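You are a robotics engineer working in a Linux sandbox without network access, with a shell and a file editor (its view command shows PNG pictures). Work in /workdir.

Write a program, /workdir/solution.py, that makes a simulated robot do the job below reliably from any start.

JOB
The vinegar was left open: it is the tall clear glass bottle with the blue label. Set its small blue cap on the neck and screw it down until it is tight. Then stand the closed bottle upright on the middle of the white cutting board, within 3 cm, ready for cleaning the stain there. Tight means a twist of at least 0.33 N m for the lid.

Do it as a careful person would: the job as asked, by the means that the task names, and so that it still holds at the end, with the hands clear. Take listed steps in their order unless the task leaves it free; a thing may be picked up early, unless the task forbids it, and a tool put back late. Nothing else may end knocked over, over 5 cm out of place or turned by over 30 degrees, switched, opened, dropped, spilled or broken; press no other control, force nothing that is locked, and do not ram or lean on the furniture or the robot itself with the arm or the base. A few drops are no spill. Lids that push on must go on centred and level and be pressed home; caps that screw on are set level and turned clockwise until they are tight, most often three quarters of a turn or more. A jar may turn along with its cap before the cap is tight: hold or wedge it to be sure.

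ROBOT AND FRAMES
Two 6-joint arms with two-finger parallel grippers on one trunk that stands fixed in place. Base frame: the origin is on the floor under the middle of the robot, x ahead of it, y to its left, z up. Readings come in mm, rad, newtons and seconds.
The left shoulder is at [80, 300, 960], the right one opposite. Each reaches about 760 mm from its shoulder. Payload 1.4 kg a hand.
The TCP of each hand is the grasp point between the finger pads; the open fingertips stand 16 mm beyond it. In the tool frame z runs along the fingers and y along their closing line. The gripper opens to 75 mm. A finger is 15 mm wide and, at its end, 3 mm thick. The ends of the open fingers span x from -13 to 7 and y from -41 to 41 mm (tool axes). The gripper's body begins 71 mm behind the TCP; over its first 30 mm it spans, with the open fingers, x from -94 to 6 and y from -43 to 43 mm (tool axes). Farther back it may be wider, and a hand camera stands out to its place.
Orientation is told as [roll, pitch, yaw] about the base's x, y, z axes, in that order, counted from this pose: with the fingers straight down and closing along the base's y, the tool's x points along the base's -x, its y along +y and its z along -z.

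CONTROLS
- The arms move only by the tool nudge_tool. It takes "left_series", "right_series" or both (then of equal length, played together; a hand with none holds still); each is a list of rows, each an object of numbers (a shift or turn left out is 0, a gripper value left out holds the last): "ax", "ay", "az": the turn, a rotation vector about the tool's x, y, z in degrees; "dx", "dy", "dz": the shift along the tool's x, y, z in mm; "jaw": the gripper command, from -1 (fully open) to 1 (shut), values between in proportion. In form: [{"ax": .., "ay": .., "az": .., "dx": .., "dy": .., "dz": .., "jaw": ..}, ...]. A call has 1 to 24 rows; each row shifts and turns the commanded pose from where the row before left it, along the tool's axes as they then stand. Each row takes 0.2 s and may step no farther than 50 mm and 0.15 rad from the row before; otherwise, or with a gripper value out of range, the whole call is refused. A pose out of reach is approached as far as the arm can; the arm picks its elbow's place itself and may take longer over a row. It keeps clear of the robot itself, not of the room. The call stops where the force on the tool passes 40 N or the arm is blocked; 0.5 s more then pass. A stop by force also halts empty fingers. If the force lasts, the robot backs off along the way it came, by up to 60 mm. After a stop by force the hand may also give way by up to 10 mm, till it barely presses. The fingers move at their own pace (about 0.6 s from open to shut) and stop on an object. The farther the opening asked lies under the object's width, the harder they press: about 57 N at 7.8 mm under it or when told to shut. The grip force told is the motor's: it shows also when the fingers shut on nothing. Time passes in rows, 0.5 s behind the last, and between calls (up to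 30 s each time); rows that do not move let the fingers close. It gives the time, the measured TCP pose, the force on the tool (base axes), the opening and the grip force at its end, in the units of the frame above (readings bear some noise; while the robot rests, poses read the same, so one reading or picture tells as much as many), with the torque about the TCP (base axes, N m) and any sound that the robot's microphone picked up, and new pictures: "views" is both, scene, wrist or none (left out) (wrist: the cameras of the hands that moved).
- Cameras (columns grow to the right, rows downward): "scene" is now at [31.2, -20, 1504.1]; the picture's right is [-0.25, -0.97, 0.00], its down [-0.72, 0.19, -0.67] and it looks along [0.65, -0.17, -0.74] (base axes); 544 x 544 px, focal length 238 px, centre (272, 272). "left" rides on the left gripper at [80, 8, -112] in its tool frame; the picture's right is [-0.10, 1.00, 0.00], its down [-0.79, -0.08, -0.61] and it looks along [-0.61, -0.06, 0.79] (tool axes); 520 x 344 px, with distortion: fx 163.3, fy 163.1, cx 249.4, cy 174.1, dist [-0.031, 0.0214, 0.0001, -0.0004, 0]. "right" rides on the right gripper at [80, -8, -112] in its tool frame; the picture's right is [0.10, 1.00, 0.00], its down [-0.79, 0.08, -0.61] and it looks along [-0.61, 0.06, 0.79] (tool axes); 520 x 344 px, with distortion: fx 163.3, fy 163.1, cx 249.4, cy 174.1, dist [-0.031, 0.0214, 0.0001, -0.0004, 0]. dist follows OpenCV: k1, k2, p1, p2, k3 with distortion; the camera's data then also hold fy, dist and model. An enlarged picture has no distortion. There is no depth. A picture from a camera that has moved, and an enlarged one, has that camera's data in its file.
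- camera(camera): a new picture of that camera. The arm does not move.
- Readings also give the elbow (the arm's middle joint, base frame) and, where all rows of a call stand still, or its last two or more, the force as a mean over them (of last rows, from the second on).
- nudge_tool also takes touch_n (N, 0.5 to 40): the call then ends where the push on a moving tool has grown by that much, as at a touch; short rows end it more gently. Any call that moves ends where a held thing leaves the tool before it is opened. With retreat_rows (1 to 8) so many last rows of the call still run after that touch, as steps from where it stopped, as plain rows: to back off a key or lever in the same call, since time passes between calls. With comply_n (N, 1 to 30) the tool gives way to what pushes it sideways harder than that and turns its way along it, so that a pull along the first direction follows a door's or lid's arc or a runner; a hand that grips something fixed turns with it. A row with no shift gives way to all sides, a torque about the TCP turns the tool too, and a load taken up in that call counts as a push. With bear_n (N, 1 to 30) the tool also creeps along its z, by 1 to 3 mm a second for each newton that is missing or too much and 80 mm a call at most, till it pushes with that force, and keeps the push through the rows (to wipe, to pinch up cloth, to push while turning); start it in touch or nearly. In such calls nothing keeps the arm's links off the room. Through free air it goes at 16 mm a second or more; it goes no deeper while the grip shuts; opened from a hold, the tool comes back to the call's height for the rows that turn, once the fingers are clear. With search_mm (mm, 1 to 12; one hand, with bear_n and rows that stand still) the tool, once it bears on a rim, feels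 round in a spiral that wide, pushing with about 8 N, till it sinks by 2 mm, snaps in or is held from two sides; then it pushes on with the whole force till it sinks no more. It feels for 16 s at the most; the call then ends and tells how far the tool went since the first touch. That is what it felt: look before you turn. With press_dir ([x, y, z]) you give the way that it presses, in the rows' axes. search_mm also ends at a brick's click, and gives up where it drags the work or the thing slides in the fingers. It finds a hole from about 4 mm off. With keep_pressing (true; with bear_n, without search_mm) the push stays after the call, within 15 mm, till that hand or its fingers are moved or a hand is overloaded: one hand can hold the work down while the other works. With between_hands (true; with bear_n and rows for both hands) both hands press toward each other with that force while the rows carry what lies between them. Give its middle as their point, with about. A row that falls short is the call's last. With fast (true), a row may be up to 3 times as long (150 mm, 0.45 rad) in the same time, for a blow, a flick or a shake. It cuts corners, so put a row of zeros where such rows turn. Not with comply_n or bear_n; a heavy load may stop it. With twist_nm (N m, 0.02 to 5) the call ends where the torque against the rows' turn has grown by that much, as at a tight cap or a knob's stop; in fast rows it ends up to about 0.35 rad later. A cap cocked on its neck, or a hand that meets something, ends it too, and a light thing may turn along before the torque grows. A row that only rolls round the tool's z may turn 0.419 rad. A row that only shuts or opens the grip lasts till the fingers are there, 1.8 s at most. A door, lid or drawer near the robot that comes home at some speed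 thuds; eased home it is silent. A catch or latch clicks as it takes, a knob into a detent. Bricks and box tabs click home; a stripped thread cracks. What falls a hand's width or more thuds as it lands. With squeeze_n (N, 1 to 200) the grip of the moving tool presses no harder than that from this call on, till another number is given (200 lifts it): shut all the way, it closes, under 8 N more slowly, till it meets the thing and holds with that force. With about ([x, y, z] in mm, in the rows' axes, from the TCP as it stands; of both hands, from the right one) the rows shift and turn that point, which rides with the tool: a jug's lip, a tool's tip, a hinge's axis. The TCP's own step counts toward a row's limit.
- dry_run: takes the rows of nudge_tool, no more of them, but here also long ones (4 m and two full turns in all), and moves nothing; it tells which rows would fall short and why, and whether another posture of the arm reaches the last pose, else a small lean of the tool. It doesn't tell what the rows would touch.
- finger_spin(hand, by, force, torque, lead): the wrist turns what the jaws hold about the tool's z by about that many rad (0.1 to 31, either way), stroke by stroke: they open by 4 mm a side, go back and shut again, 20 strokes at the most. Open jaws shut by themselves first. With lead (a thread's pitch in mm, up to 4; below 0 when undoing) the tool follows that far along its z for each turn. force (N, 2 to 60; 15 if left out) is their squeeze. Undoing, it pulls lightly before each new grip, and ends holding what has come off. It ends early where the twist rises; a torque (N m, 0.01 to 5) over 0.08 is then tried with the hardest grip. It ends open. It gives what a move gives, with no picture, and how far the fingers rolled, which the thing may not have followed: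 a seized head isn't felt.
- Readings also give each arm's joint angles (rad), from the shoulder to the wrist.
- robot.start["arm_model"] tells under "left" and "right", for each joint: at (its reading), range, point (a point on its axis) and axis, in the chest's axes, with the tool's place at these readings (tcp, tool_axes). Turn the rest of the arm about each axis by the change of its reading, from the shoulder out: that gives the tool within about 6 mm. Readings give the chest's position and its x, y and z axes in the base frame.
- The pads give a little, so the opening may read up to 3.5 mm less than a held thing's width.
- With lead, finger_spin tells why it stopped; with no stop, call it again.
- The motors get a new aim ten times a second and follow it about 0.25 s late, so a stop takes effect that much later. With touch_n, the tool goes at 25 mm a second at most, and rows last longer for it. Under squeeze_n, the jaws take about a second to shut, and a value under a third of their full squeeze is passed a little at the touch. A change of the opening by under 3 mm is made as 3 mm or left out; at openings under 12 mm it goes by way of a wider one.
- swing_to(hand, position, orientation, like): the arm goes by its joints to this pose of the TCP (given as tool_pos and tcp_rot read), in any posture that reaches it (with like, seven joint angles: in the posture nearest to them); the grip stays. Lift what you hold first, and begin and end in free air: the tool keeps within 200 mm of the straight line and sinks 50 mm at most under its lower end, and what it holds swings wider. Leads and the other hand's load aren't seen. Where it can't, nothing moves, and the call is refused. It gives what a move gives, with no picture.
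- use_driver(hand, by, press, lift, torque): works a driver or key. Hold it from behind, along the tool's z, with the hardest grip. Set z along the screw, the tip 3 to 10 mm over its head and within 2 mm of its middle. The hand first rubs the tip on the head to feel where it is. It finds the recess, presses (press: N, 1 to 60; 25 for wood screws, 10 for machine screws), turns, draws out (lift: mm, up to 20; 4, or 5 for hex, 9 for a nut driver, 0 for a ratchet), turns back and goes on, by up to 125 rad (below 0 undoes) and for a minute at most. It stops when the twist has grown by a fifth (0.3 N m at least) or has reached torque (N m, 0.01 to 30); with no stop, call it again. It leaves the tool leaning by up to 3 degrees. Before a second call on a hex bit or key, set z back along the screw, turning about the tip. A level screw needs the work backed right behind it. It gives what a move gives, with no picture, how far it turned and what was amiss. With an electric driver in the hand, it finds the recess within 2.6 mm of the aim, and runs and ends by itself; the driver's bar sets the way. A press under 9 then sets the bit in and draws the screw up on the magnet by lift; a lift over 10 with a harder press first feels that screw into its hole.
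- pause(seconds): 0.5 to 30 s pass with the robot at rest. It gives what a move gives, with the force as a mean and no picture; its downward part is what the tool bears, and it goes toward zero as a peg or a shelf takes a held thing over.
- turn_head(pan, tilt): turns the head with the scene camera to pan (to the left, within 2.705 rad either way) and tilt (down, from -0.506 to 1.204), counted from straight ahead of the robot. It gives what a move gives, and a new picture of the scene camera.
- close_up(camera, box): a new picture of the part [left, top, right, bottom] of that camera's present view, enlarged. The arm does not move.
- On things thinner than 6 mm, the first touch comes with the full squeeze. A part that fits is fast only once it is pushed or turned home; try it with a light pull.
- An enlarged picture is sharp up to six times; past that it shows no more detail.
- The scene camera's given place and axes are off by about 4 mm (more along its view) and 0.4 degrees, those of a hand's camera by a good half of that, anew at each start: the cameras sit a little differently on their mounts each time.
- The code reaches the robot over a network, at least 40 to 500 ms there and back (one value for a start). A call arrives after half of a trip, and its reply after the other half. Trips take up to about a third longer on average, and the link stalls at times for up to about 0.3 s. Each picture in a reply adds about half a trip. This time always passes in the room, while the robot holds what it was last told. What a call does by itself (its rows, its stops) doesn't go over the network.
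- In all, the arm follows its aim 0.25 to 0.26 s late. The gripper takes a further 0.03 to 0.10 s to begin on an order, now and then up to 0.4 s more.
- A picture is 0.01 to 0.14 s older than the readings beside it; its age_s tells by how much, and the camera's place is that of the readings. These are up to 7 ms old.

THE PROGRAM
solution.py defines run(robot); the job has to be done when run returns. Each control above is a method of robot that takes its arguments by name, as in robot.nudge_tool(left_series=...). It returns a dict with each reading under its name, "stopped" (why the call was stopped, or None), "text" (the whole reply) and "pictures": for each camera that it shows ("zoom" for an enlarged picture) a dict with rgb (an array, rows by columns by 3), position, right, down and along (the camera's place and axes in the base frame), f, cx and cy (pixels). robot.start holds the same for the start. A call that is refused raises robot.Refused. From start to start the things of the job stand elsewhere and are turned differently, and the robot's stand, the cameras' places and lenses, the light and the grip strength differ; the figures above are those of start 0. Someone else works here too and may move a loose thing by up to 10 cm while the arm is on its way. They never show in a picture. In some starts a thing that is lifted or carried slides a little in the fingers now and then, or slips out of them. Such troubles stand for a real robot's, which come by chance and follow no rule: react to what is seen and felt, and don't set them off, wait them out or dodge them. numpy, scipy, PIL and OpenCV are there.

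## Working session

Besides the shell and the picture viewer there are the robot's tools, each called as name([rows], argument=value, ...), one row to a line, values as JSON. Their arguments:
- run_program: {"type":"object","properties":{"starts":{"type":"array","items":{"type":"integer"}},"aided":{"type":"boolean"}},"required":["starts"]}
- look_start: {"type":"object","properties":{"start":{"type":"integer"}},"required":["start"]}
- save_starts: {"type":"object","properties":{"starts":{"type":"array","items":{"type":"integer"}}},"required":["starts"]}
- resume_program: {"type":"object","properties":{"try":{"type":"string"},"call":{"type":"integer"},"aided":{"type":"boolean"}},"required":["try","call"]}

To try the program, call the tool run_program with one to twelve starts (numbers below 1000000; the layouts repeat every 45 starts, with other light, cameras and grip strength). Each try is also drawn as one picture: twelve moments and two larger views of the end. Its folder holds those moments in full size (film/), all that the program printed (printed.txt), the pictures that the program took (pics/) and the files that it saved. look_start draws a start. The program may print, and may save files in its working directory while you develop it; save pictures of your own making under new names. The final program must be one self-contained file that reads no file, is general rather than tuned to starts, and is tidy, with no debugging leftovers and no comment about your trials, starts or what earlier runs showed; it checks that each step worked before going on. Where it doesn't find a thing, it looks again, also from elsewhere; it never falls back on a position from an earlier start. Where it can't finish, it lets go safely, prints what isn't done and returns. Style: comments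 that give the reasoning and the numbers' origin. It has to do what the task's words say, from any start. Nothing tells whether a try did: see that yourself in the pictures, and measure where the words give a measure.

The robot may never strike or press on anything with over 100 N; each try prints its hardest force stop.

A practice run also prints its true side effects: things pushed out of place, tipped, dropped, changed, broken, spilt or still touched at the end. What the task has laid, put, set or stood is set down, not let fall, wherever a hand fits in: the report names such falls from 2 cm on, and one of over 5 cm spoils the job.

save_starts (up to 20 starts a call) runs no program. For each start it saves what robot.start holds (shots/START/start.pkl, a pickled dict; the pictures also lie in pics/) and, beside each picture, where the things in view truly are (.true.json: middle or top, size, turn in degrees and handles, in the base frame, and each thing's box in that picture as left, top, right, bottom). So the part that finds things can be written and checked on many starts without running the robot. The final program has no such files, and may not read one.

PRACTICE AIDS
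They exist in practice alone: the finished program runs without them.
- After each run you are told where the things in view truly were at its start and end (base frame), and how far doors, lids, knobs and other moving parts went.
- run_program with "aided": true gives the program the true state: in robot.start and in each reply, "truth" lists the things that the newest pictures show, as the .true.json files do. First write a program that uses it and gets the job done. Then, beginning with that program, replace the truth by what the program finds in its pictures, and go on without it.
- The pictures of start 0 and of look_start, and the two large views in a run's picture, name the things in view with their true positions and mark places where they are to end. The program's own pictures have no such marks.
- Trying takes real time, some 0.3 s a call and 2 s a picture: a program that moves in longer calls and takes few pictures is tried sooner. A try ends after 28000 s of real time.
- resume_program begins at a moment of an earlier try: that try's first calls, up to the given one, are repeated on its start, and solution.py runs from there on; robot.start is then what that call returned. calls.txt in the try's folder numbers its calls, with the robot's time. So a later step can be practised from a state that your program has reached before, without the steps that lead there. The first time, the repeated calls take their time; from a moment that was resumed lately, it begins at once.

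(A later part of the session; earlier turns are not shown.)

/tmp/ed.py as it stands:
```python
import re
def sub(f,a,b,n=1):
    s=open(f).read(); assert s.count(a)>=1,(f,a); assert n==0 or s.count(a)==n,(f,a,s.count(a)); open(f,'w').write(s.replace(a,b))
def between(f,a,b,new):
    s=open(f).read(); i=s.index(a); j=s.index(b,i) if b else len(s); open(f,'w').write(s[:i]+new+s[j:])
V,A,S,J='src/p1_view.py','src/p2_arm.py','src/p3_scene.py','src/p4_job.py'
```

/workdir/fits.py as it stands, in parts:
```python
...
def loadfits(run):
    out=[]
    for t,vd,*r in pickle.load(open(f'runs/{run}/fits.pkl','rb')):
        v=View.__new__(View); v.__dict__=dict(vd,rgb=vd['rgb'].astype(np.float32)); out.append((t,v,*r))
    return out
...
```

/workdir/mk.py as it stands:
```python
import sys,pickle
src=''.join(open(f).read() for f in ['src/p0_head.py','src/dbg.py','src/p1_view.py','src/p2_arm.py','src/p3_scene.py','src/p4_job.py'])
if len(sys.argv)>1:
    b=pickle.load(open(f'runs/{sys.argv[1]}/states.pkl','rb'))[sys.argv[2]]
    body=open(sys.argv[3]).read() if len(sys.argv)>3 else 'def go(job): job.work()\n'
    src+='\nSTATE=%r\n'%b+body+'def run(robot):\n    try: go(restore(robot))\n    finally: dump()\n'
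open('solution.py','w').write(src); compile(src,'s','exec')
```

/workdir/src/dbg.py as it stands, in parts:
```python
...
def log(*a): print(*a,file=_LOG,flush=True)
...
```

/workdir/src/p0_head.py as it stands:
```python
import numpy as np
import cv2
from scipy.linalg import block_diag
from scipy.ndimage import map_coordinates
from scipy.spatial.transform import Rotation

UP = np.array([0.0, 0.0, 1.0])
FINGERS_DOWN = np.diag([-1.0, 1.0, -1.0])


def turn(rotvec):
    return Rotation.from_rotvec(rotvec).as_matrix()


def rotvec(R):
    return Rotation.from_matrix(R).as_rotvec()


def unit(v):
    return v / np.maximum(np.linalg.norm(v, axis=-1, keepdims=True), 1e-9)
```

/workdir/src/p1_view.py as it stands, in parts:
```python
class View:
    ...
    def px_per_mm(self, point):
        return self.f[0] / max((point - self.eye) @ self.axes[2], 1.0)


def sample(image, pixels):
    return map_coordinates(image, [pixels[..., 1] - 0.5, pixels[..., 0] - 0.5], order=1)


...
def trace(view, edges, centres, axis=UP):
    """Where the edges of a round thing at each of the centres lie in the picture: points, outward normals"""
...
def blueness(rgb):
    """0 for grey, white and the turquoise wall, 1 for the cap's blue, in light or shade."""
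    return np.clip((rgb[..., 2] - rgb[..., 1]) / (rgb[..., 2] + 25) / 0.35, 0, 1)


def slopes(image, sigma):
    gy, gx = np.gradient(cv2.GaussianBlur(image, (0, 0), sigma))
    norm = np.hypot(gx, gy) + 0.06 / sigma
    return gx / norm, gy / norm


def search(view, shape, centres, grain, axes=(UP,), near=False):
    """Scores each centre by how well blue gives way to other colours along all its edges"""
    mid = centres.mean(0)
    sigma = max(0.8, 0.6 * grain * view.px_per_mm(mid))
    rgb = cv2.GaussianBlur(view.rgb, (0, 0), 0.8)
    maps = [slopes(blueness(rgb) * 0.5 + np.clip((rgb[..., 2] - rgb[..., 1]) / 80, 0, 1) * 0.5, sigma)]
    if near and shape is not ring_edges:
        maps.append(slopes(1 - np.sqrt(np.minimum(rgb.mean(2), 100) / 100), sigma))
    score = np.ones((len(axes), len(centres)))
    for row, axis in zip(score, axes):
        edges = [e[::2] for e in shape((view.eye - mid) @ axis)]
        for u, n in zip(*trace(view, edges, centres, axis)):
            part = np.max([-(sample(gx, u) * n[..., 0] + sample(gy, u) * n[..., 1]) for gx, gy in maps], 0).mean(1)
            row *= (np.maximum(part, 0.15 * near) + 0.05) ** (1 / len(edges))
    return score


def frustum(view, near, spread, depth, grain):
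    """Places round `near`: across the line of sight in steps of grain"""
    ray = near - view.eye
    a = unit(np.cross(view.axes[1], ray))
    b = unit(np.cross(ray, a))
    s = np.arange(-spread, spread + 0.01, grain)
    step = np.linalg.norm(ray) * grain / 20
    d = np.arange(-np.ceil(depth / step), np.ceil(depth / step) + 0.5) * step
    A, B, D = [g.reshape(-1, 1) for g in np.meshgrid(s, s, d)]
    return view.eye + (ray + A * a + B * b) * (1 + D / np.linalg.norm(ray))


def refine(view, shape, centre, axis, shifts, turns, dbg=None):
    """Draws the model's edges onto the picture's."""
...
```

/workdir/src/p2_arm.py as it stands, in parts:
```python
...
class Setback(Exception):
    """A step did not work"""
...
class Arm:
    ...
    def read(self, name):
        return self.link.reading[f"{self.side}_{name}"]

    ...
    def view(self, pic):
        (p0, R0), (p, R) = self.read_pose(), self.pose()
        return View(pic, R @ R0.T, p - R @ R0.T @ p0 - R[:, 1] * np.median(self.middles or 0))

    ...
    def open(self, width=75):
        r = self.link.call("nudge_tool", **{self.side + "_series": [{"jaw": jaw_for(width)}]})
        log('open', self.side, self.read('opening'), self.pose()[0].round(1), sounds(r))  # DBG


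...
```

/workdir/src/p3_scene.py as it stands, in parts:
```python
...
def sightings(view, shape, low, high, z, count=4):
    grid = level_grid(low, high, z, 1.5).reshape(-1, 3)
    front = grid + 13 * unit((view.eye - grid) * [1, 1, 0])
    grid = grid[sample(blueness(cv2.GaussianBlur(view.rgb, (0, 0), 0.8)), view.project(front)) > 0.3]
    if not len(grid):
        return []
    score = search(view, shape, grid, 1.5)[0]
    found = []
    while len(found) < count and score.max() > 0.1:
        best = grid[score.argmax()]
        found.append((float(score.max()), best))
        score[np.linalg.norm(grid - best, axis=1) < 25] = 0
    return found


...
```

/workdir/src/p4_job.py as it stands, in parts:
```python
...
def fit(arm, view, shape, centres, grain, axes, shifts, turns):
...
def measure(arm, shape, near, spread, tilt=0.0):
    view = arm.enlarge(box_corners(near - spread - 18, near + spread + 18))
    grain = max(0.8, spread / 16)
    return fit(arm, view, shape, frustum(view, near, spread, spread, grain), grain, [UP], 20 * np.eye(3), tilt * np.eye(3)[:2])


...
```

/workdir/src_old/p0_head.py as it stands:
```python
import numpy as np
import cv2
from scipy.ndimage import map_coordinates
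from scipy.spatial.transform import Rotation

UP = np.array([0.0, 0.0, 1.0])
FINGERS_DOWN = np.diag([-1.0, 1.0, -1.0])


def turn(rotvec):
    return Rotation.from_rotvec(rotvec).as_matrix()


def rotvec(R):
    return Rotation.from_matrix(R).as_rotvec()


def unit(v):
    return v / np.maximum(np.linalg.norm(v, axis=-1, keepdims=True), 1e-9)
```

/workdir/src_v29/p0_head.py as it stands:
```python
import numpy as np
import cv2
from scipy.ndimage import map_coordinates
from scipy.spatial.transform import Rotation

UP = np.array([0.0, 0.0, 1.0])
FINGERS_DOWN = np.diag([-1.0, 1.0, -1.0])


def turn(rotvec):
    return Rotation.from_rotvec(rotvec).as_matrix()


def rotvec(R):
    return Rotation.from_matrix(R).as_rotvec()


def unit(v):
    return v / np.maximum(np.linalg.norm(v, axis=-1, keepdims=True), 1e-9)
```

```bash
cd /workdir; cat -n src/p4_job.py | sed -n 1,260p
```

```text
     1	
     2	
     3	CAP_Z = 9.0
     4	ON_RIM, ON_THREAD, HOME_GAP = 26.5, 14.5, 11.3
     5	TURN_LEAN, STEEP_LEAN, BODY_LEAN, NECK_LEAN = 65, 45, 70, 93
     6	BODY_Z, NECK_Z = 88.0, 197.0
     7	CAP_OPENING = 52
     8	BOTTLE_WEIGHT = 7.0
     9	HAND = np.array([(x, y, z) for x in (6, -44, -94) for y in (-43, 0, 43) for z in (-71, -101)]
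    10	                + [(x, s * y, z) for s in (1, -1) for x, y, z in ((0, 30, 16), (0, 40, -25), (-45, 42, -30), (-44, 62, -70))], float)
    11	CAMERA = np.array([80.0, 0, -112])
    12	
    13	
    14	def box_corners(low, high):
    15	    return np.array(np.meshgrid(*zip(low, high)), float).reshape(3, -1).T
    16	
    17	
    18	def fit(arm, view, shape, centres, grain, axes, shifts, turns):
    19	    score = search(view, shape, centres, grain, axes, near=True)
    20	    i, j = np.unravel_index(score.argmax(), score.shape)
    21	    D = []  # DBG
    22	    centre, axis, parts = refine(view, shape, centres[j], axes[i], shifts, turns, dbg=D)
    23	    FITS.append(('%d %s %.2f' % (arm.link.calls, shape.__name__[:-6], score.max()), *D[0], shape.__name__, centres, grain, axes, shifts, turns, centre, axis, parts, score.max()))  # DBG
    24	    log('  fit', len(FITS) - 1, shape.__name__[:-6], centre, centre - centres.mean(0), np.degrees(axis[:2]), '%.2f' % score.max(), parts)  # DBG
    25	    if score.max() < 0.5 or parts.mean() < 0.7 or np.sort(parts)[1] < 0.5:
    26	        raise Setback(f"the {arm.side} hand's camera does not show the {shape.__name__[:-6].replace('_', ' ')} where it should be")
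    27	    return centre, axis
    28	
    29	
    30	def measure(arm, shape, near, spread, tilt=0.0):
    31	    view = arm.enlarge(box_corners(near - spread - 18, near + spread + 18))
    32	    grain = max(0.8, spread / 16)
    33	    return fit(arm, view, shape, frustum(view, near, spread, spread, grain), grain, [UP], 20 * np.eye(3), tilt * np.eye(3)[:2])
    34	
    35	
    36	def cap_grip(cap, heading, lean):
    37	    drop = 16 * np.cos(np.radians(lean)) + 7 * np.sin(np.radians(lean))
    38	    return cap + (drop + 2 - CAP_Z) * UP - 2 * ahead(heading), grip_axes(heading, lean)
    39	
    40	
    41	class Job:
    42	    def __init__(self, robot):
    43	        self.link = Link(robot)
    44	        self.left, self.right = Arm(self.link, "left"), Arm(self.link, "right")
    45	        self.edge = self.board = self.ring = self.cap = None
    46	        self.capped = self.seated = self.tight = False
    47	        self.lifted = self.lean = self.held = self.held_axis = None
    48	
    49	    # ---- looking
    50	
    51	    def rest(self, arm):
    52	        p, R = ([320.0, 400, 980], grip_axes(10, 35)) if arm is self.left else ([270.0, -500, 980], grip_axes(-10, 35))
    53	        arm.move(np.array(p), R)
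    54	
    55	    def begin(self):
    56	        for arm, side in ((self.left, 1), (self.right, -1)):
    57	            arm.calibrate(9)
    58	            arm.move(np.array([360.0, 300 * side, 970]), grip_axes(0, 15))
    59	            arm.place(np.array([400.0, 240 * side, 1020]), grip_axes(-20 * side, 70), 5, 5)
    60	            arm.calibrate()
    61	            self.rest(arm)
    62	            arm.calibrate()
    63	
    64	    def scene_views(self, pan, tilt):
    65	        wide = View(self.link.call("turn_head", pan=pan, tilt=tilt)["pictures"]["scene"])
    66	        self.edge = find_edge(wide)
    67	        for y0, y1 in ((-110, 380), (-600, 120)):
    68	            low, high = (self.edge - 20, y0), (self.edge + 340, y1)
    69	            view = View(self.link.enlarge("scene", wide, box_corners((*low, COUNTER), (*high, COUNTER + 250))))
    70	            yield view, low, high
    71	
    72	    def hand_views(self, arm, y, heading):
    73	        arm.move(np.array([self.edge - 70, y, COUNTER + 220]), grip_axes(heading, 25))
    74	        arm.look()
    75	        low, high = (self.edge - 20, y - 350), (self.edge + 340, y + 200)
    76	        view = arm.enlarge(box_corners((*low, COUNTER), (*high, COUNTER + 250)))
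    77	        self.rest(arm)
    78	        yield view, low, high
    79	
    80	    def survey(self):
    81	        self.board = self.ring = self.cap = None
    82	        self.capped = False
    83	        for views in (self.scene_views(-0.05, 0.75), self.scene_views(-0.2, 0.9),
    84	                      self.hand_views(self.left, 330, -30), self.hand_views(self.right, -100, 10)):
    85	            for view, low, high in views:
    86	                SCENES.append((self.link.calls, view))  # DBG
    87	                if self.board is None and low[1] < -400:
    88	                    self.board = find_board(view, low, high)
    89	                if self.ring is None:
    90	                    self.ring, self.capped = find_bottle(view, low, high, self.seated)
    91	                loose = not self.capped and self.lean is None
    92	                if self.cap is None or not loose:
    93	                    self.cap = find_cap(view, low, high) if loose else None
    94	                if self.board is not None and self.ring is not None and (self.cap is not None or not loose):
    95	                    if self.off_board(self.ring) < 0:
    96	                        self.ring = on_ray(view, self.ring, BOARD[2])
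    97	                    log('SURVEY edge', self.edge, 'board', self.board, 'ring', self.ring, 'capped', self.capped, 'cap', self.cap)  # DBG
    98	                    tr(self.link, 'survey')  # DBG
    99	                    return
   100	        missing = "board" if self.board is None else "bottle" if self.ring is None else "cap"
   101	        raise Setback(f"the {missing} is not to be seen")
   102	
   103	    # ---- planning
   104	
   105	    def off_board(self, points):
   106	        centre, angle = self.board
   107	        local = np.abs((points[..., :2] - centre) @ turn(angle * UP)[:2, :2]) - BOARD[1::-1] / 2
   108	        return np.linalg.norm(np.maximum(local, 0), axis=-1) + np.minimum(local.max(-1), 0)
   109	
   110	    def room(self, p, R, ring):
   111	        points = p + np.vstack([HAND, CAMERA]) @ R.T
   112	        radius = np.interp(points[:, 2] - ring[2], [-85, -20], [33, 16])
   113	        radius[-1] += 18
   114	        return (np.linalg.norm(points[:, :2] - ring[:2], axis=1) - radius).min()
   115	
   116	    def cap_heading(self, ring, lean):
   117	        options = []
   118	        for heading in range(-45, 50, 5):
   119	            p, R = cap_grip(self.cap, heading, lean)
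   120	            camera = p + R @ CAMERA
   121	            floor = COUNTER + BOARD[2] * (self.off_board(camera) < 20)
   122	            room = min(self.room(p + d * (UP - 0.4 * ahead(heading)), R, ring) for d in (0, 40, 80, 120))
   123	            room = min(room - 8, np.hypot(max(self.edge - camera[0], 0), max(camera[2] - floor, 0)) - 18)
   124	            if room > 6:
   125	                options.append((min(room, 30) - 0.1 * abs(heading - self.left.bearing(self.cap)), heading))
   126	        return next((h for _, h in sorted(options, reverse=True) if self.left.reaches(*cap_grip(self.cap, h, lean))), None)
   127	
   128	    def strain(self, spots):
   129	        return np.maximum(self.left.distance(spots) - 612, self.right.distance(spots) - 692)
   130	
   131	    def work_spots(self):
   132	        spots = level_grid((self.edge + 56, -60), (self.edge + 200, 220), COUNTER + RING_Z, 8).reshape(-1, 3)
   133	        spots = spots[(self.strain(spots) < -6) & (self.off_board(spots) > 48)]
   134	        cost = np.maximum(self.strain(spots), -35) - 0.3 * np.minimum(spots[:, 0] - self.edge, 90)
   135	        return spots[np.argsort(cost + 0.05 * np.linalg.norm(spots - self.ring, axis=1))]
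   136	
   137	    def passes_cap(self, spot):
   138	        if self.cap is None:
   139	            return False
   140	        path = np.linspace(self.ring, spot, 20)[:, :2] - self.cap[:2]
   141	        gaps = np.linalg.norm(path, axis=1)
   142	        return gaps.min() < min(70, gaps[0]) or gaps[-1] < 75
   143	
   144	    def next_step(self):
   145	        if self.tight and self.capped:
   146	            return self.deliver
   147	        self.tight = False
   148	        workable = self.strain(self.ring) < 0 and self.off_board(self.ring) > 25
   149	        if self.lean is not None:
   150	            return self.close if workable and self.lean == TURN_LEAN else self.put_cap
   151	        for spot in [self.ring] * bool(workable) + list(self.work_spots()[::3]):
   152	            if not self.passes_cap(spot) and (self.capped or self.cap_heading(spot, TURN_LEAN) is not None):
   153	                return self.close if spot is self.ring else lambda: self.fetch(spot)
   154	        if not self.capped and self.cap_heading(self.ring, STEEP_LEAN) is not None:
   155	            return lambda: self.pick_cap(STEEP_LEAN) or self.put_cap()
   156	        spots = [s for s in self.work_spots() if self.capped or np.linalg.norm((s - self.cap)[:2]) > 110]
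   157	        if not spots:
   158	            raise Setback("there is no free place for the bottle within reach of both hands")
   159	        return lambda: self.fetch(spots[0])
   160	
   161	    # ---- the bottle
   162	
   163	    def sight_bottle(self, arm, spread):
   164	        shape, near = (screwed_cap_edges, self.ring + 12 * UP) if self.capped else (ring_edges, self.ring)
   165	        arm.shift += near - measure(arm, shape, near, spread)[0]
   166	
   167	    def take_bottle(self, arm, headings, lean, height, width, slack=-5):
   168	        p = self.ring + (height - RING_Z) * UP
   169	        look = p + max(138 - height, 0) * UP
   170	
   171	        def way_in():
   172	            for heading in headings:
   173	                if arm.reaches(p - slack * ahead(heading), grip_axes(heading, lean)):
   174	                    return heading, grip_axes(heading, lean), ahead(heading)
   175	            raise Setback(f"the bottle is out of the {arm.side} hand's reach")
   176	
   177	        heading, R, u = way_in()
   178	        arm.move(look - 135 * u, R, opening=75)
   179	        arm.calibrate()
   180	        self.sight_bottle(arm, 32)
   181	        heading, R, u = way_in()
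   182	        arm.place(look - 80 * u, R)
   183	        arm.look()
   184	        self.sight_bottle(arm, 10)
   185	        arm.place(p - 58 * u, R)
   186	        miss = arm.move(p + 2 * u, R, step=12)
   187	        if np.linalg.norm(miss) > 14:
   188	            raise Setback("the hand did not get round the bottle")
   189	        if not width - 8 < arm.grip(60) < width + 8:
   190	            raise Setback("the bottle is not between the fingers")
   191	        arm.move(*arm.pose())
   192	        tr(self.link, 'took bottle')  # DBG
   193	        return heading
   194	
   195	    def carry(self, arm, shift, rise, swing):
   196	        (p, R), empty, width = arm.pose(), arm.load, arm.read("opening")
   197	        arm.load += 0.85 * BOTTLE_WEIGHT
   198	
   199	        def fly(point, axes, tolerance=np.inf):
   200	            self.lifted = arm, empty, point, axes
   201	            for _ in range(8):
   202	                sag = -arm.heave(point, axes)[2]
   203	                if sag < -30 or abs(arm.read("opening") - width) > 6:
   204	                    raise Setback("the bottle slipped from the fingers")
   205	                if tolerance < np.inf:
   206	                    arm.bear(0.6 * np.clip(sag, -15, 15))
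   207	                if abs(sag) < tolerance:
   208	                    return
   209	            raise Setback("the bottle does not follow the hand")
   210	
   211	        fly(p + 15 * UP, R, 5)
   212	        fly(p + rise * UP, R, 5)
   213	        tr(self.link, 'lifted')  # DBG
   214	        steps = int(np.linalg.norm(shift[:2]) / 35) + 1
   215	        for s in np.arange(1, steps + 1) / steps:
   216	            axes = turn(np.radians(s * swing) * UP) @ R
   217	            fly(p + s * shift * [1, 1, 0] + rise * UP, axes, 7)
   218	        tr(self.link, 'carried')  # DBG
   219	        for height in np.linspace(rise - shift[2], -4, 4)[1:]:
   220	            fly(p + shift + height * UP, axes)
   221	        tr(self.link, 'lowered')  # DBG
   222	        self.set_down()
   223	
   224	    def set_down(self):
   225	        (arm, empty, goal, R), self.lifted = self.lifted, None
   226	        p, R1 = arm.pose()
   227	        if p[2] - goal[2] > 30 or arm.read("opening") < 20:
   228	            arm.open()
   229	            arm.load = empty
   230	            arm.heave(*arm.pose())
   231	            return
   232	        for arm.load in np.linspace(arm.load, empty, 5)[1:]:
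   233	            arm.heave(p - 2 * UP, R)
   234	        arm.move(*arm.pose())
   235	        tr(self.link, 'set down')  # DBG
   236	
   237	    def withdraw(self, arm):
   238	        p, R = arm.pose()
   239	        if arm is self.left and self.lean is not None:
   240	            arm.move(p + 35 * UP, R, step=10)
   241	        else:
   242	            arm.open()
   243	        p, R = arm.pose()
   244	        back = -unit(R[:, 2] * [1, 1, 0])
   245	        if p[0] > self.edge - 60:
   246	            arm.move(p + 70 * back + 8 * UP, R, step=15)
   247	            arm.move(p + 140 * back + max(COUNTER + 140 - p[2], 8) * UP, R)
   248	        self.rest(arm)
   249	
   250	    def fetch(self, spot):
   251	        ck(self, 'fetch %s' % spot)  # DBG
   252	        arm = min((self.left, self.right), key=lambda a: a.distance(self.ring) + 30 * (a is self.right))
   253	        heading = self.take_bottle(arm, [arm.bearing(self.ring)], NECK_LEAN, NECK_Z, 29, slack=8)
   254	        over = self.passes_cap(spot) or self.off_board(np.linspace(self.ring, spot, 20)).min() < 40
   255	        self.carry(arm, spot - self.ring, 40 if over else 22, arm.bearing(spot) - heading)
   256	        self.withdraw(arm)
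   257	
   258	    def deliver(self):
   259	        ck(self, 'deliver')  # DBG
   260	        goal = np.r_[self.board[0], COUNTER + BOARD[2] + RING_Z]
```

```bash
cd /workdir; cat -n src/p4_job.py | sed -n 260,500p; cat ev2.sh; cat lg.sh; cat moved.py
```

```text
   260	        goal = np.r_[self.board[0], COUNTER + BOARD[2] + RING_Z]
   261	        heading = self.right.bearing(self.ring) + 10
   262	        if not self.right.reaches(self.ring + (BODY_Z - RING_Z) * UP + 15 * ahead(heading), grip_axes(heading, BODY_LEAN)):
   263	            return self.fetch(self.work_spots()[0])
   264	        heading = self.take_bottle(self.right, [heading, heading - 10], BODY_LEAN, BODY_Z, 64)
   265	        self.carry(self.right, goal - self.ring, goal[2] - self.ring[2] + 24, self.right.bearing(goal) + 10 - heading)
   266	        self.withdraw(self.right)
   267	
   268	    # ---- the cap
   269	
   270	    def pick_cap(self, lean):
   271	        ck(self, 'pick')  # DBG
   272	        arm, heading = self.left, self.cap_heading(self.ring, lean)
   273	        (p, R), u = cap_grip(self.cap, heading, lean), ahead(heading)
   274	        arm.move(p - 130 * u + 110 * UP, R, opening=CAP_OPENING)
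   275	        arm.calibrate()
   276	        arm.move(p - 40 * u + 95 * UP, R)
   277	        arm.look()
   278	        arm.shift += self.cap - measure(arm, cap_edges, self.cap, 32)[0]
   279	        arm.place(p - 5 * u + 55 * UP, R)
   280	        arm.look()
   281	        arm.shift += self.cap - measure(arm, cap_edges, self.cap, 8)[0]
   282	        arm.place(p + 20 * UP, R)
   283	        if np.linalg.norm(arm.move(p, R, step=8)) > 7:
   284	            raise Setback("the hand did not get down to the cap")
   285	        if not 27 < arm.grip(32) < 34:
   286	            raise Setback("the cap is not between the fingers")
   287	        p1, R1 = arm.pose()
   288	        self.held, self.held_axis = R1.T @ (self.cap - p1) * [1, 0, 1], R1.T @ UP
   289	        self.lean = lean
   290	        arm.move(p + 30 * UP - 5 * u, R, step=15)
   291	        if arm.read("opening") < 27:
   292	            raise Setback("the cap slipped out")
   293	        tr(self.link, 'picked')  # DBG
   294	
   295	    def sight_held_cap(self, shape):
   296	        arm = self.left
   297	        arm.look()
   298	        p, R = arm.pose()
   299	        near = p + R @ self.held
   300	        view = arm.enlarge(box_corners(near - 24, near + 24))
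   301	        centres = near + level_grid((-8, -8), (8.1, 8.1), 0, 0.8).reshape(-1, 3) @ R.T[[0, 2, 1]]
   302	        axes = R @ turn(np.outer(np.radians(np.arange(-12, 13, 4)), [0, 1, 0])) @ self.held_axis
   303	        centre, axis = fit(arm, view, shape, centres, 0.8, axes, (R * [3, 0.5, 3]).T, 0.09 * R.T[1:2])
   304	        self.held, self.held_axis = R.T @ (centre - p), R.T @ axis
   305	        log('  held', self.held, self.held_axis)  # DBG
   306	
   307	    def cap_pose(self, centre, heading, tilt=0.0):
   308	        R = grip_axes(heading, np.degrees(np.arctan2(-self.held_axis[0], -self.held_axis[2])) + tilt)
   309	        return centre - R @ self.held, R
   310	
   311	    def put_cap(self):
   312	        arm = self.left
   313	        place = np.array([self.edge + 85, max(self.ring[1] + 130, 270), COUNTER + CAP_Z])
   314	        heading = arm.bearing(place)
   315	        p, R = arm.pose()
   316	        if p[2] > COUNTER + 70:
   317	            arm.move(*self.cap_pose(place + 100 * UP, heading))
   318	        arm.move(*self.cap_pose(place + 25 * UP, heading), step=25)
   319	        arm.move(*self.cap_pose(place, heading), step=8)
   320	        arm.move(*arm.pose(), push=wrench(down=1.2))
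   321	        arm.move(*arm.pose())
   322	        arm.open(CAP_OPENING)
   323	        self.lean = None
   324	        p, R = arm.pose()
   325	        arm.move(p + 50 * UP - 10 * ahead(heading), R, step=15)
   326	        self.withdraw(arm)
   327	
   328	    def seat_cap(self, heading):
   329	        arm, u = self.left, ahead(heading)
   330	
   331	        def at(forward, height, tilt):
   332	            return self.cap_pose(self.ring + forward * u + height * UP, heading, tilt)
   333	
   334	        p, R = arm.pose()
   335	        arm.move(np.r_[(p - 45 * unit(R[:, 2] * [1, 1, 0]) * (p[0] > self.edge))[:2], self.ring[2] + 50], R)
   336	        arm.move(*at(-15, 52, 8))
   337	        arm.calibrate()
   338	        self.sight_bottle(arm, 24)
   339	        for _ in range(4):
   340	            arm.place(*at(-4, ON_RIM + 10, 8))
   341	            self.sight_held_cap(held_cap_edges)
   342	            self.sight_bottle(arm, 6)
   343	            arm.place(*at(-4, ON_RIM + 8, 8), within=1.2)
   344	            tr(self.link, 'above')  # DBG
   345	            heights = np.linspace(ON_RIM + 6, ON_RIM - 2, 6)
   346	            arm.follow([at(-4, z, 8) for z in heights], push=[wrench(down=d) for d in np.linspace(0, 1, 6)])
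   347	            arm.follow([at(*row) for row in np.linspace((-3.5, ON_RIM - 2, 8), (3.5, ON_RIM - 4, 8), 10)], push=wrench(down=1.5))
   348	            arm.follow([at(*row) for row in np.linspace((3.5, ON_RIM - 4, 8), (0, ON_THREAD + 1, 0), 10)], push=wrench(down=2))
   349	            self.sight_held_cap(seated_cap_edges)
   350	            p, R = arm.pose()
   351	            gap = p + R @ self.held - measure(arm, ring_edges, self.ring, 7)[0]
   352	            tilt = np.degrees(np.linalg.norm((R @ self.held_axis)[:2]))
   353	            log('  seated?', gap, tilt)  # DBG
   354	            tr(self.link, 'seated')  # DBG
   355	            if gap[2] < ON_THREAD + 3 and tilt < 4:
   356	                self.lean, self.seated = None, True
   357	                return
   358	            arm.move(p + (ON_RIM + 12 - gap[2]) * UP, R, step=8)
   359	        raise Setback("the cap does not go over the neck")
   360	
   361	    def regrip(self, centre, heading, since):
   362	        arm = self.left
   363	        self.held, self.held_axis = [(grip_axes(0, TURN_LEAN).T @ v) for v in ([1.0, 0, -4], UP)]
   364	        arm.follow([self.cap_pose(centre, h) for h in np.linspace(since, heading, 13)[1:]])
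   365	        arm.look()
   366	        centre = measure(arm, screwed_cap_edges, centre, 8)[0]
   367	        p, R = self.cap_pose(centre, heading)
   368	        if np.linalg.norm(arm.pose()[0] - p) > 2.5:
   369	            arm.place(p, R, 2, 2.5)
   370	        if not 27 < arm.grip(32) < 34:
   371	            raise Setback("the cap is not between the fingers")
   372	        p, R = arm.pose()
   373	        self.held = R.T @ (centre - p) * [1, 0, 1]
   374	
   375	    def twist(self):
   376	        return (self.left.read("torque")[2] - self.right.read("torque")[2]) / 2
   377	
   378	    def stroke(self, heading, last):
   379	        arm, hold = self.left, self.right.pose()
   380	        p, R = arm.pose()
   381	        start = p + R @ self.held
   382	        centre, twist, most, steps = start.copy(), 0.0, 0.0, 0
   383	        while heading > last and most < 0.6 and steps < 9:
   384	            snug = most > 0.22
   385	            if snug:
   386	                if not steps:
   387	                    arm.grip(50)
   388	                steps += 1
   389	                self.right.follow([hold], push=wrench(2, twist))
   390	            headings = [heading - 2.5] if snug else np.linspace(heading, max(heading - 10, last), 5)[1:]
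   391	            arm.follow([self.cap_pose(centre, h) for h in headings], push=wrench(2.5, -twist * snug))
   392	            heading, twist = headings[-1], self.twist()
   393	            most = max(most, twist)
   394	            p, R = arm.pose()
   395	            centre[:2] += (0.2 if snug else 0.6) * (p + R @ self.held - centre)[:2]
   396	            log('  twist %.0f %.2f' % (heading, twist))  # DBG
   397	        if steps:
   398	            for share in (0.5, 0):
   399	                arm.follow([self.cap_pose(centre, heading + 2 * (1 - share))], push=wrench(0, -twist * share))
   400	                self.right.follow([hold], push=wrench(0, twist * share))
   401	        arm.move(*arm.pose())
   402	        arm.open(48)
   403	        tr(self.link, 'stroke')  # DBG
   404	        return (centre + start) / 2, heading, most >= 0.6 or steps == 9 and most > 0.45
   405	
   406	    def close(self):
   407	        ck(self, 'close')  # DBG
   408	        left, right = self.left, self.right
   409	        hold = self.take_bottle(right, range(80, 45, -5), BODY_LEAN, BODY_Z, 64)
   410	        if self.cap is not None:
   411	            self.pick_cap(TURN_LEAN)
   412	        span = [h for h in range(-70, hold - 64, 5) if left.reaches(self.ring + 24 * UP, grip_axes(h, TURN_LEAN), 0.15)]
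   413	        if len(span) < 6:
   414	            raise Setback("the left hand cannot turn the cap there")
   415	        first, last = span[-1], max(span[0], span[-1] - 70)
   416	        log('  span', hold, first, last)  # DBG
   417	        if self.capped:
   418	            heading = first
   419	            centre = self.ring + 13 * UP
   420	            left.move(centre - 120 * ahead(first) + 30 * UP, grip_axes(first, TURN_LEAN), opening=48)
   421	            left.move(centre - 45 * ahead(first) + 10 * UP, grip_axes(first, TURN_LEAN))
   422	            left.calibrate()
   423	            self.sight_bottle(left, 28)
   424	            left.place(centre + 4 * UP, grip_axes(first, TURN_LEAN), step=12)
   425	            self.regrip(centre, first, first)
   426	        else:
   427	            heading = min(first, hold - 88)
   428	            self.seat_cap(heading)
   429	        ck(self, 'seated')  # DBG
   430	        for _ in range(18):
   431	            centre, heading, tight = self.stroke(heading, last)
   432	            if tight:
   433	                break
   434	            self.regrip(centre, first, heading)
   435	            heading = first
   436	        else:
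   437	            raise Setback("the cap turns without getting tight")
   438	        left.look()
   439	        cap, axis = measure(left, cap_edges, centre, 8, tilt=0.09)
   440	        gap = cap - measure(left, ring_edges, cap - HOME_GAP * UP, 3)[0]
   441	        log('  closed?', gap, np.degrees(axis[:2]))  # DBG
   442	        self.tight = True
   443	        self.withdraw(left)
   444	        self.withdraw(right)
   445	
   446	    # ---- the whole
   447	
   448	    def let_go(self):
   449	        if self.left.read("opening") < 27:
   450	            self.lean = None
   451	        steps = [self.set_down] * bool(self.lifted) + [lambda: self.withdraw(self.left), lambda: self.withdraw(self.right)]
   452	        for step in steps:
   453	            for _ in range(2):
   454	                try:
   455	                    step()
   456	                    break
   457	                except Setback as setback:
   458	                    log('SETBACK in let_go', setback)  # DBG
   459	                    if step == self.set_down:
   460	                        break
   461	
   462	    def done(self):
   463	        return self.tight and self.capped and np.linalg.norm(self.ring[:2] - self.board[0]) < 16
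   464	
   465	    def work(self):
   466	        setbacks = []
   467	        for _ in range(24):
   468	            try:
   469	                self.survey()
   470	                if self.done():
   471	                    print("Done")
   472	                    return
   473	                self.next_step()()
   474	            except Setback as setback:
   475	                log('SETBACK', setback)  # DBG
   476	                tr(self.link, 'setback')  # DBG
   477	                ck(self, 'setback')  # DBG
   478	                setbacks.append(str(setback))
   479	                self.let_go()
   480	                if len(setbacks) > 7:
   481	                    break
   482	        print("Not done:", setbacks)
   483	
   484	
   485	def run(robot):
   486	    try:  # DBG
   487	        job = Job(robot)
   488	        job.begin()
   489	        job.work()
   490	    finally:  # DBG
   491	        dump()  # DBG
#!/bin/bash
# one line per run + setbacks
for d in "$@"; do for f in runs/$d*/; do echo "$(basename $f): $(grep -E '^(== CK|  seated|  closed|  span)' $f/log.txt | sed -E 's/== CK //; s/ call [0-9]+//; s/fetch \[.*\]/fetch/; s/^  //; s/(\.[0-9])[0-9]+/\1/g; s/ +/ /g; s/^seated$//' | tr '\n' ' ')"; grep -E "^SETBACK|TRUE setback|MISS|thud|crack|click" $f/log.txt | sed "s/('pla.*//" | cut -c1-150 | sed 's/^/     /'; done; done
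#!/bin/bash
# compact log
cut -c1-${W:-200} runs/$1/log.txt | grep -v -E "^(left_|right_|chest|head|right j|left j|stops|  (cap|bottle|board) score)" | sed "s/('pla.*//"
import re,glob,json,sys,numpy as np
for d in sorted(sum((glob.glob(f'runs/{a}_*') for a in sys.argv[1:]),[])):
    T=json.load(open(d+'/pics/000_scene.true.json')) if glob.glob(d+'/pics/000_scene.true.json') else json.load(open(f"shots/{int(d.split('start')[1])%45}/pics/000_scene.true.json")); T=T if isinstance(T,list) else T['things']
    last={o['name'][:3]:np.array(o['centre']) for o in T if o['name'] in('condiment bottle','plastic board') or o['name']=='lid' and o['size'][0]<40}
    out=[]
    for l in open(d+'/log.txt'):
        if 'TRUE' not in l: continue
        tag=l.split('TRUE ')[1].split('(')[0].strip()
        for m in re.finditer(r"\('(\w+)', \[([^\]]*)\]",l):
            p=np.array(m[2].split(','),float); k=m[1]
            if k in last and np.linalg.norm((p-last[k])[:2])>7 and tag not in('carried','above','lifted') and not(k=='lid' and (p[2]>1000 or tag=='survey' and last[k][2]>870)): out.append(f'{tag}:{k}{(p-last[k]).astype(int)}')
            last[k]=p
    print(d[5:],*out)
```

```bash
cd /workdir; cat > /tmp/e.py <<'EOF'
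exec(open('/tmp/ed.py').read())
between(J,'def fit(arm','def measure(', '''def fit(arm, view, shape, centres, grain, axes, shifts, turns):
    best = None
    for axis in axes:
        score = search(view, shape, centres, grain, axis, near=True)
        D = []  # DBG
        found = refine(view, shape, centres[score.argmax()], axis, shifts, turns, dbg=D) + (score.max(),)
        if best is None or found[2].mean() > best[2].mean():
            best = found
            kept = D[0]  # DBG
        if best[2].mean() >= 0.92:
            break
    centre, axis, parts, score = best
    FITS.append(('%d %s %.2f' % (arm.link.calls, shape.__name__[:-6], score), *kept, shape.__name__, centres, grain, axes, shifts, turns, centre, axis, parts, score))  # DBG
    log('  fit', len(FITS) - 1, shape.__name__[:-6], centre, centre - centres.mean(0), np.degrees(axis[:2]), '%.2f' % score, parts)  # DBG
    if score < 0.5 or parts.mean() < 0.7 or np.sort(parts)[1] < 0.5:
        raise Setback(f"the {arm.side} hand's camera does not show the {shape.__name__[:-6].replace('_', ' ')} where it should be")
    return centre, axis


''')
sub(J,"np.radians(np.arange(-12, 13, 4))","np.radians([0, -6, 6, -12, 12])")
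between(V,'def search(','def frustum(','''def search(view, shape, centres, grain, axis=UP, near=False):
    """Scores each centre by how well blue gives way to other colours along all its edges"""
    mid = centres.mean(0)
    sigma = max(0.8, 0.6 * grain * view.px_per_mm(mid))
    rgb = cv2.GaussianBlur(view.rgb, (0, 0), 0.8)
    maps = [slopes(blueness(rgb) * 0.5 + np.clip((rgb[..., 2] - rgb[..., 1]) / 80, 0, 1) * 0.5, sigma)]
    if near and shape is not ring_edges:
        maps.append(slopes(1 - np.sqrt(np.minimum(rgb.mean(2), 100) / 100), sigma))
    score = np.ones(len(centres))
    edges = [e[::2] for e in shape((view.eye - mid) @ axis)]
    for u, n in zip(*trace(view, edges, centres, axis)):
        part = np.max([-(sample(gx, u) * n[..., 0] + sample(gy, u) * n[..., 1]) for gx, gy in maps], 0).mean(1)
        score *= (np.maximum(part, 0.15 * near) + 0.05) ** (1 / len(edges))
    return score


''')
sub(S,"score = search(view, shape, grid, 1.5)[0]","score = search(view, shape, grid, 1.5)")
EOF
python3 /tmp/e.py; python3 mk.py; cat fits.py; ls runs | tail -3; cat runs/031_start18/printed.txt | head -30; ls runs/031_start18
```

```text
from dv import *
def loadfits(run):
    out=[]
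    for t,vd,*r in pickle.load(open(f'runs/{run}/fits.pkl','rb')):
        v=View.__new__(View); v.__dict__=dict(vd,rgb=vd['rgb'].astype(np.float32)); out.append((t,v,*r))
    return out
if __name__=='__main__':
    F=loadfits(sys.argv[1]); sel=range(len(F)) if len(sys.argv)<3 else eval(sys.argv[2])
    sheet([tile(F[i][1:],f'{i} '+F[i][0]) for i in sel if i<len(F)],cols=5)
031_start27
031_start29
031_start30
Done
calls.txt
film
film.png
fits.pkl
log.txt
moves.pkl
pics
printed.txt
scenes.pkl
solution.py
states.pkl
```

```bash
cd /workdir; cat dv.py | head -30; cat > /tmp/t.py <<'EOF'
import sys; sys.path.insert(0,'/workdir')
from fits import *
import dv, glob, time
class L: calls=0
class A_: link=L; side='left'
for run in sorted(glob.glob('runs/031_*')):
    F=loadfits(run[5:])
    for i,f in enumerate(F):
        t,v,u,found,good,miss,lens,name,centres,grain,axes,shifts,turns,centre,axis,parts,score=f
        if len(axes)==7:
            a0=axes[3]; y=unit(turns[0]); ax=[turn(np.radians(d)*y)@a0 for d in (0,-6,6,-12,12)]
            t0=time.time(); c,a=dv.fit(A_,v,getattr(dv,name),centres,grain,ax,shifts,turns)
            d=np.degrees(np.cross(axis,a)@y)
            print(run[9:],i,name[:4],'old pitch %.1f new %.1f'%(np.degrees(np.cross(a0,axis)@y),np.degrees(np.cross(a0,a)@y)),'old %.2f new %.2f'%(parts.mean(),dv.FITS[-1][-2].mean()),(c-centre).round(1),'%.1fs'%(time.time()-t0),'<<<' if abs(d)>2 else '')
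EOF
python3 /tmp/t.py
```

```text
import pickle, json, sys, time
exec(open('src/p0_head.py').read()); exec(open('src/p1_view.py').read())
np.set_printoptions(precision=2,suppress=True,linewidth=170)
def tile(d,txt='',S=300):
    view,u,found,good=d[:4]; c=(u.min(0)+u.max(0))/2; w=max(np.ptp(u[:,0]),np.ptp(u[:,1]),8)*0.75; k=S/2/w
    M=np.array([[k,0,S/2-k*(c[0]-0.5)-0.5],[0,k,S*0.4-k*(c[1]-0.5)-0.5]])
    im=cv2.warpAffine(view.rgb[:,:,::-1].astype(np.uint8),M,(S,int(S*0.8)),flags=cv2.INTER_CUBIC)
    for p,f,g in zip(u,found,good):
        cv2.circle(im,tuple(np.round((f-c)*k+[S/2-.5,S*.4-.5]).astype(int)),1,(0,255,255) if g else (0,0,255),-1)
        x,y=np.round((p-c)*k+[S/2-.5,S*.4-.5]).astype(int); cv2.circle(im,(x,y),0,(0,255,0),-1)
    cv2.putText(im,txt,(2,12),0,0.42,(0,0,0),3); cv2.putText(im,txt,(2,12),0,0.42,(255,255,255),1); return im
def sheet(ims,out='/tmp/m.png',cols=5):
    ims=list(ims)
    while len(ims)%cols: ims.append(ims[0]*0)
    cv2.imwrite(out,np.vstack([np.hstack(ims[i:i+cols]) for i in range(0,len(ims),cols)]))
def loadpic(path):
    c=json.load(open(path.replace('.png','.json'))); c['rgb']=cv2.imread(path)[:,:,::-1].copy(); return cTraceback (most recent call last):
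  File "/tmp/t.py", line 12, in <module>
    t0=time.time(); c,a=dv.fit(A_,v,getattr(dv,name),centres,grain,ax,shifts,turns)
                        ^^^^^^
AttributeError: module 'dv' has no attribute 'fit'
```

```bash
cd /tmp; mkdir -p /tmp/w; cd /workdir; cat > /tmp/t.py <<'EOF'
import sys,os; sys.path.insert(0,'/workdir')
from fits import *
import glob, time
S={}; os.chdir('/tmp/w'); exec(open('/workdir/solution.py').read(),S); os.chdir('/workdir')
class L: calls=0
class A_: link=L; side='left'
for run in sorted(glob.glob('runs/031_*')):
    F=loadfits(run[5:])
    for i,f in enumerate(F):
        t,v,u,found,good,miss,lens,name,centres,grain,axes,shifts,turns,centre,axis,parts,score=f
        if len(axes)==7:
            a0=axes[3]; y=unit(turns[0]); ax=[turn(np.radians(d)*y)@a0 for d in (0,-6,6,-12,12)]
            t0=time.time(); c,a=S['fit'](A_,v,S[name],centres,grain,ax,shifts,turns)
            d=np.degrees(np.cross(axis,a)@y)
            print(run[9:],i,name[:4],'old pitch %.1f new %.1f'%(np.degrees(np.cross(a0,axis)@y),np.degrees(np.cross(a0,a)@y)),'old %.2f new %.2f'%(parts.mean(),S['FITS'][-1][-2].mean()),(c-centre).round(1),'%.1fs'%(time.time()-t0),'<<<' if abs(d)>2 else '')
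EOF
python3 /tmp/t.py
```

```text
start16 7 held old pitch -0.5 new -0.5 old 1.00 new 1.00 [0. 0. 0.] 0.1s 
start16 9 seat old pitch 0.1 new 0.3 old 1.00 new 1.00 [-0.   0.  -0.1] 0.1s 
start17 7 held old pitch 0.1 new 0.1 old 1.00 new 1.00 [0. 0. 0.] 0.0s 
start17 9 seat old pitch -0.6 new -0.4 old 1.00 new 1.00 [-0.1  0.  -0.1] 0.0s 
start18 7 held old pitch -14.1 new -0.7 old 0.86 new 0.96 [ 1.3 -0.1 -1.7] 0.0s <<<
start18 9 seat old pitch 13.8 new 13.3 old 1.00 new 1.00 [ 0.4 -0.1  0.1] 0.1s 
start18 11 held old pitch -0.3 new -0.3 old 1.00 new 1.00 [0. 0. 0.] 0.0s 
start18 13 seat old pitch -0.8 new -0.5 old 1.00 new 1.00 [-0.2  0.1 -0.1] 0.0s 
start20 7 held old pitch -0.9 new -0.9 old 1.00 new 1.00 [0. 0. 0.] 0.0s 
start20 9 seat old pitch 0.5 new 0.7 old 0.96 new 1.00 [ 0.1 -0.  -0. ] 0.1s 
start21 7 held old pitch -0.5 new -0.5 old 1.00 new 1.00 [0. 0. 0.] 0.0s 
start21 9 seat old pitch -0.5 new -0.5 old 1.00 new 1.00 [0. 0. 0.] 0.0s 
start22 9 held old pitch -10.7 new -1.7 old 0.86 new 0.98 [ 1.1 -0.2 -0.8] 0.0s <<<
start22 11 seat old pitch 12.2 new 10.7 old 0.96 new 1.00 [ 0.7 -0.2  0.3] 0.0s 
start22 13 held old pitch -3.5 new -3.3 old 1.00 new 1.00 [ 0.4 -0.1  0.1] 0.0s 
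start22 15 seat old pitch 2.4 new 2.5 old 0.96 new 0.96 [-0. -0. -0.] 0.0s 
start23 5 held old pitch -2.3 new -2.1 old 1.00 new 1.00 [ 0.4 -0.1  0.1] 0.0s 
start23 7 seat old pitch 0.6 new 0.6 old 1.00 new 1.00 [0. 0. 0.] 0.0s 
start25 5 held old pitch -0.8 new -0.8 old 0.98 new 0.98 [0. 0. 0.] 0.0s 
start25 7 seat old pitch 0.9 new 1.1 old 1.00 new 1.00 [ 0.1 -0.  -0. ] 0.0s 
start26 7 held old pitch -0.6 new -0.6 old 1.00 new 1.00 [0. 0. 0.] 0.0s 
start26 9 seat old pitch -0.2 new -0.1 old 1.00 new 1.00 [-0.  0. -0.] 0.0s 
start27 9 held old pitch -1.0 new -1.0 old 1.00 new 1.00 [0. 0. 0.] 0.0s 
start27 11 seat old pitch 0.2 new 0.4 old 1.00 new 1.00 [-0.  0. -0.] 0.0s 
start29 7 held old pitch -0.4 new -0.4 old 1.00 new 1.00 [0. 0. 0.] 0.0s 
start29 9 seat old pitch 0.7 new 0.3 old 0.92 new 0.96 [ 0.  -0.   0.1] 0.1s 
start30 7 held old pitch -0.2 new -0.2 old 1.00 new 1.00 [0. 0. 0.] 0.0s 
start30 9 seat old pitch 0.2 new 0.2 old 1.00 new 1.00 [0. 0. 0.] 0.0s 
```

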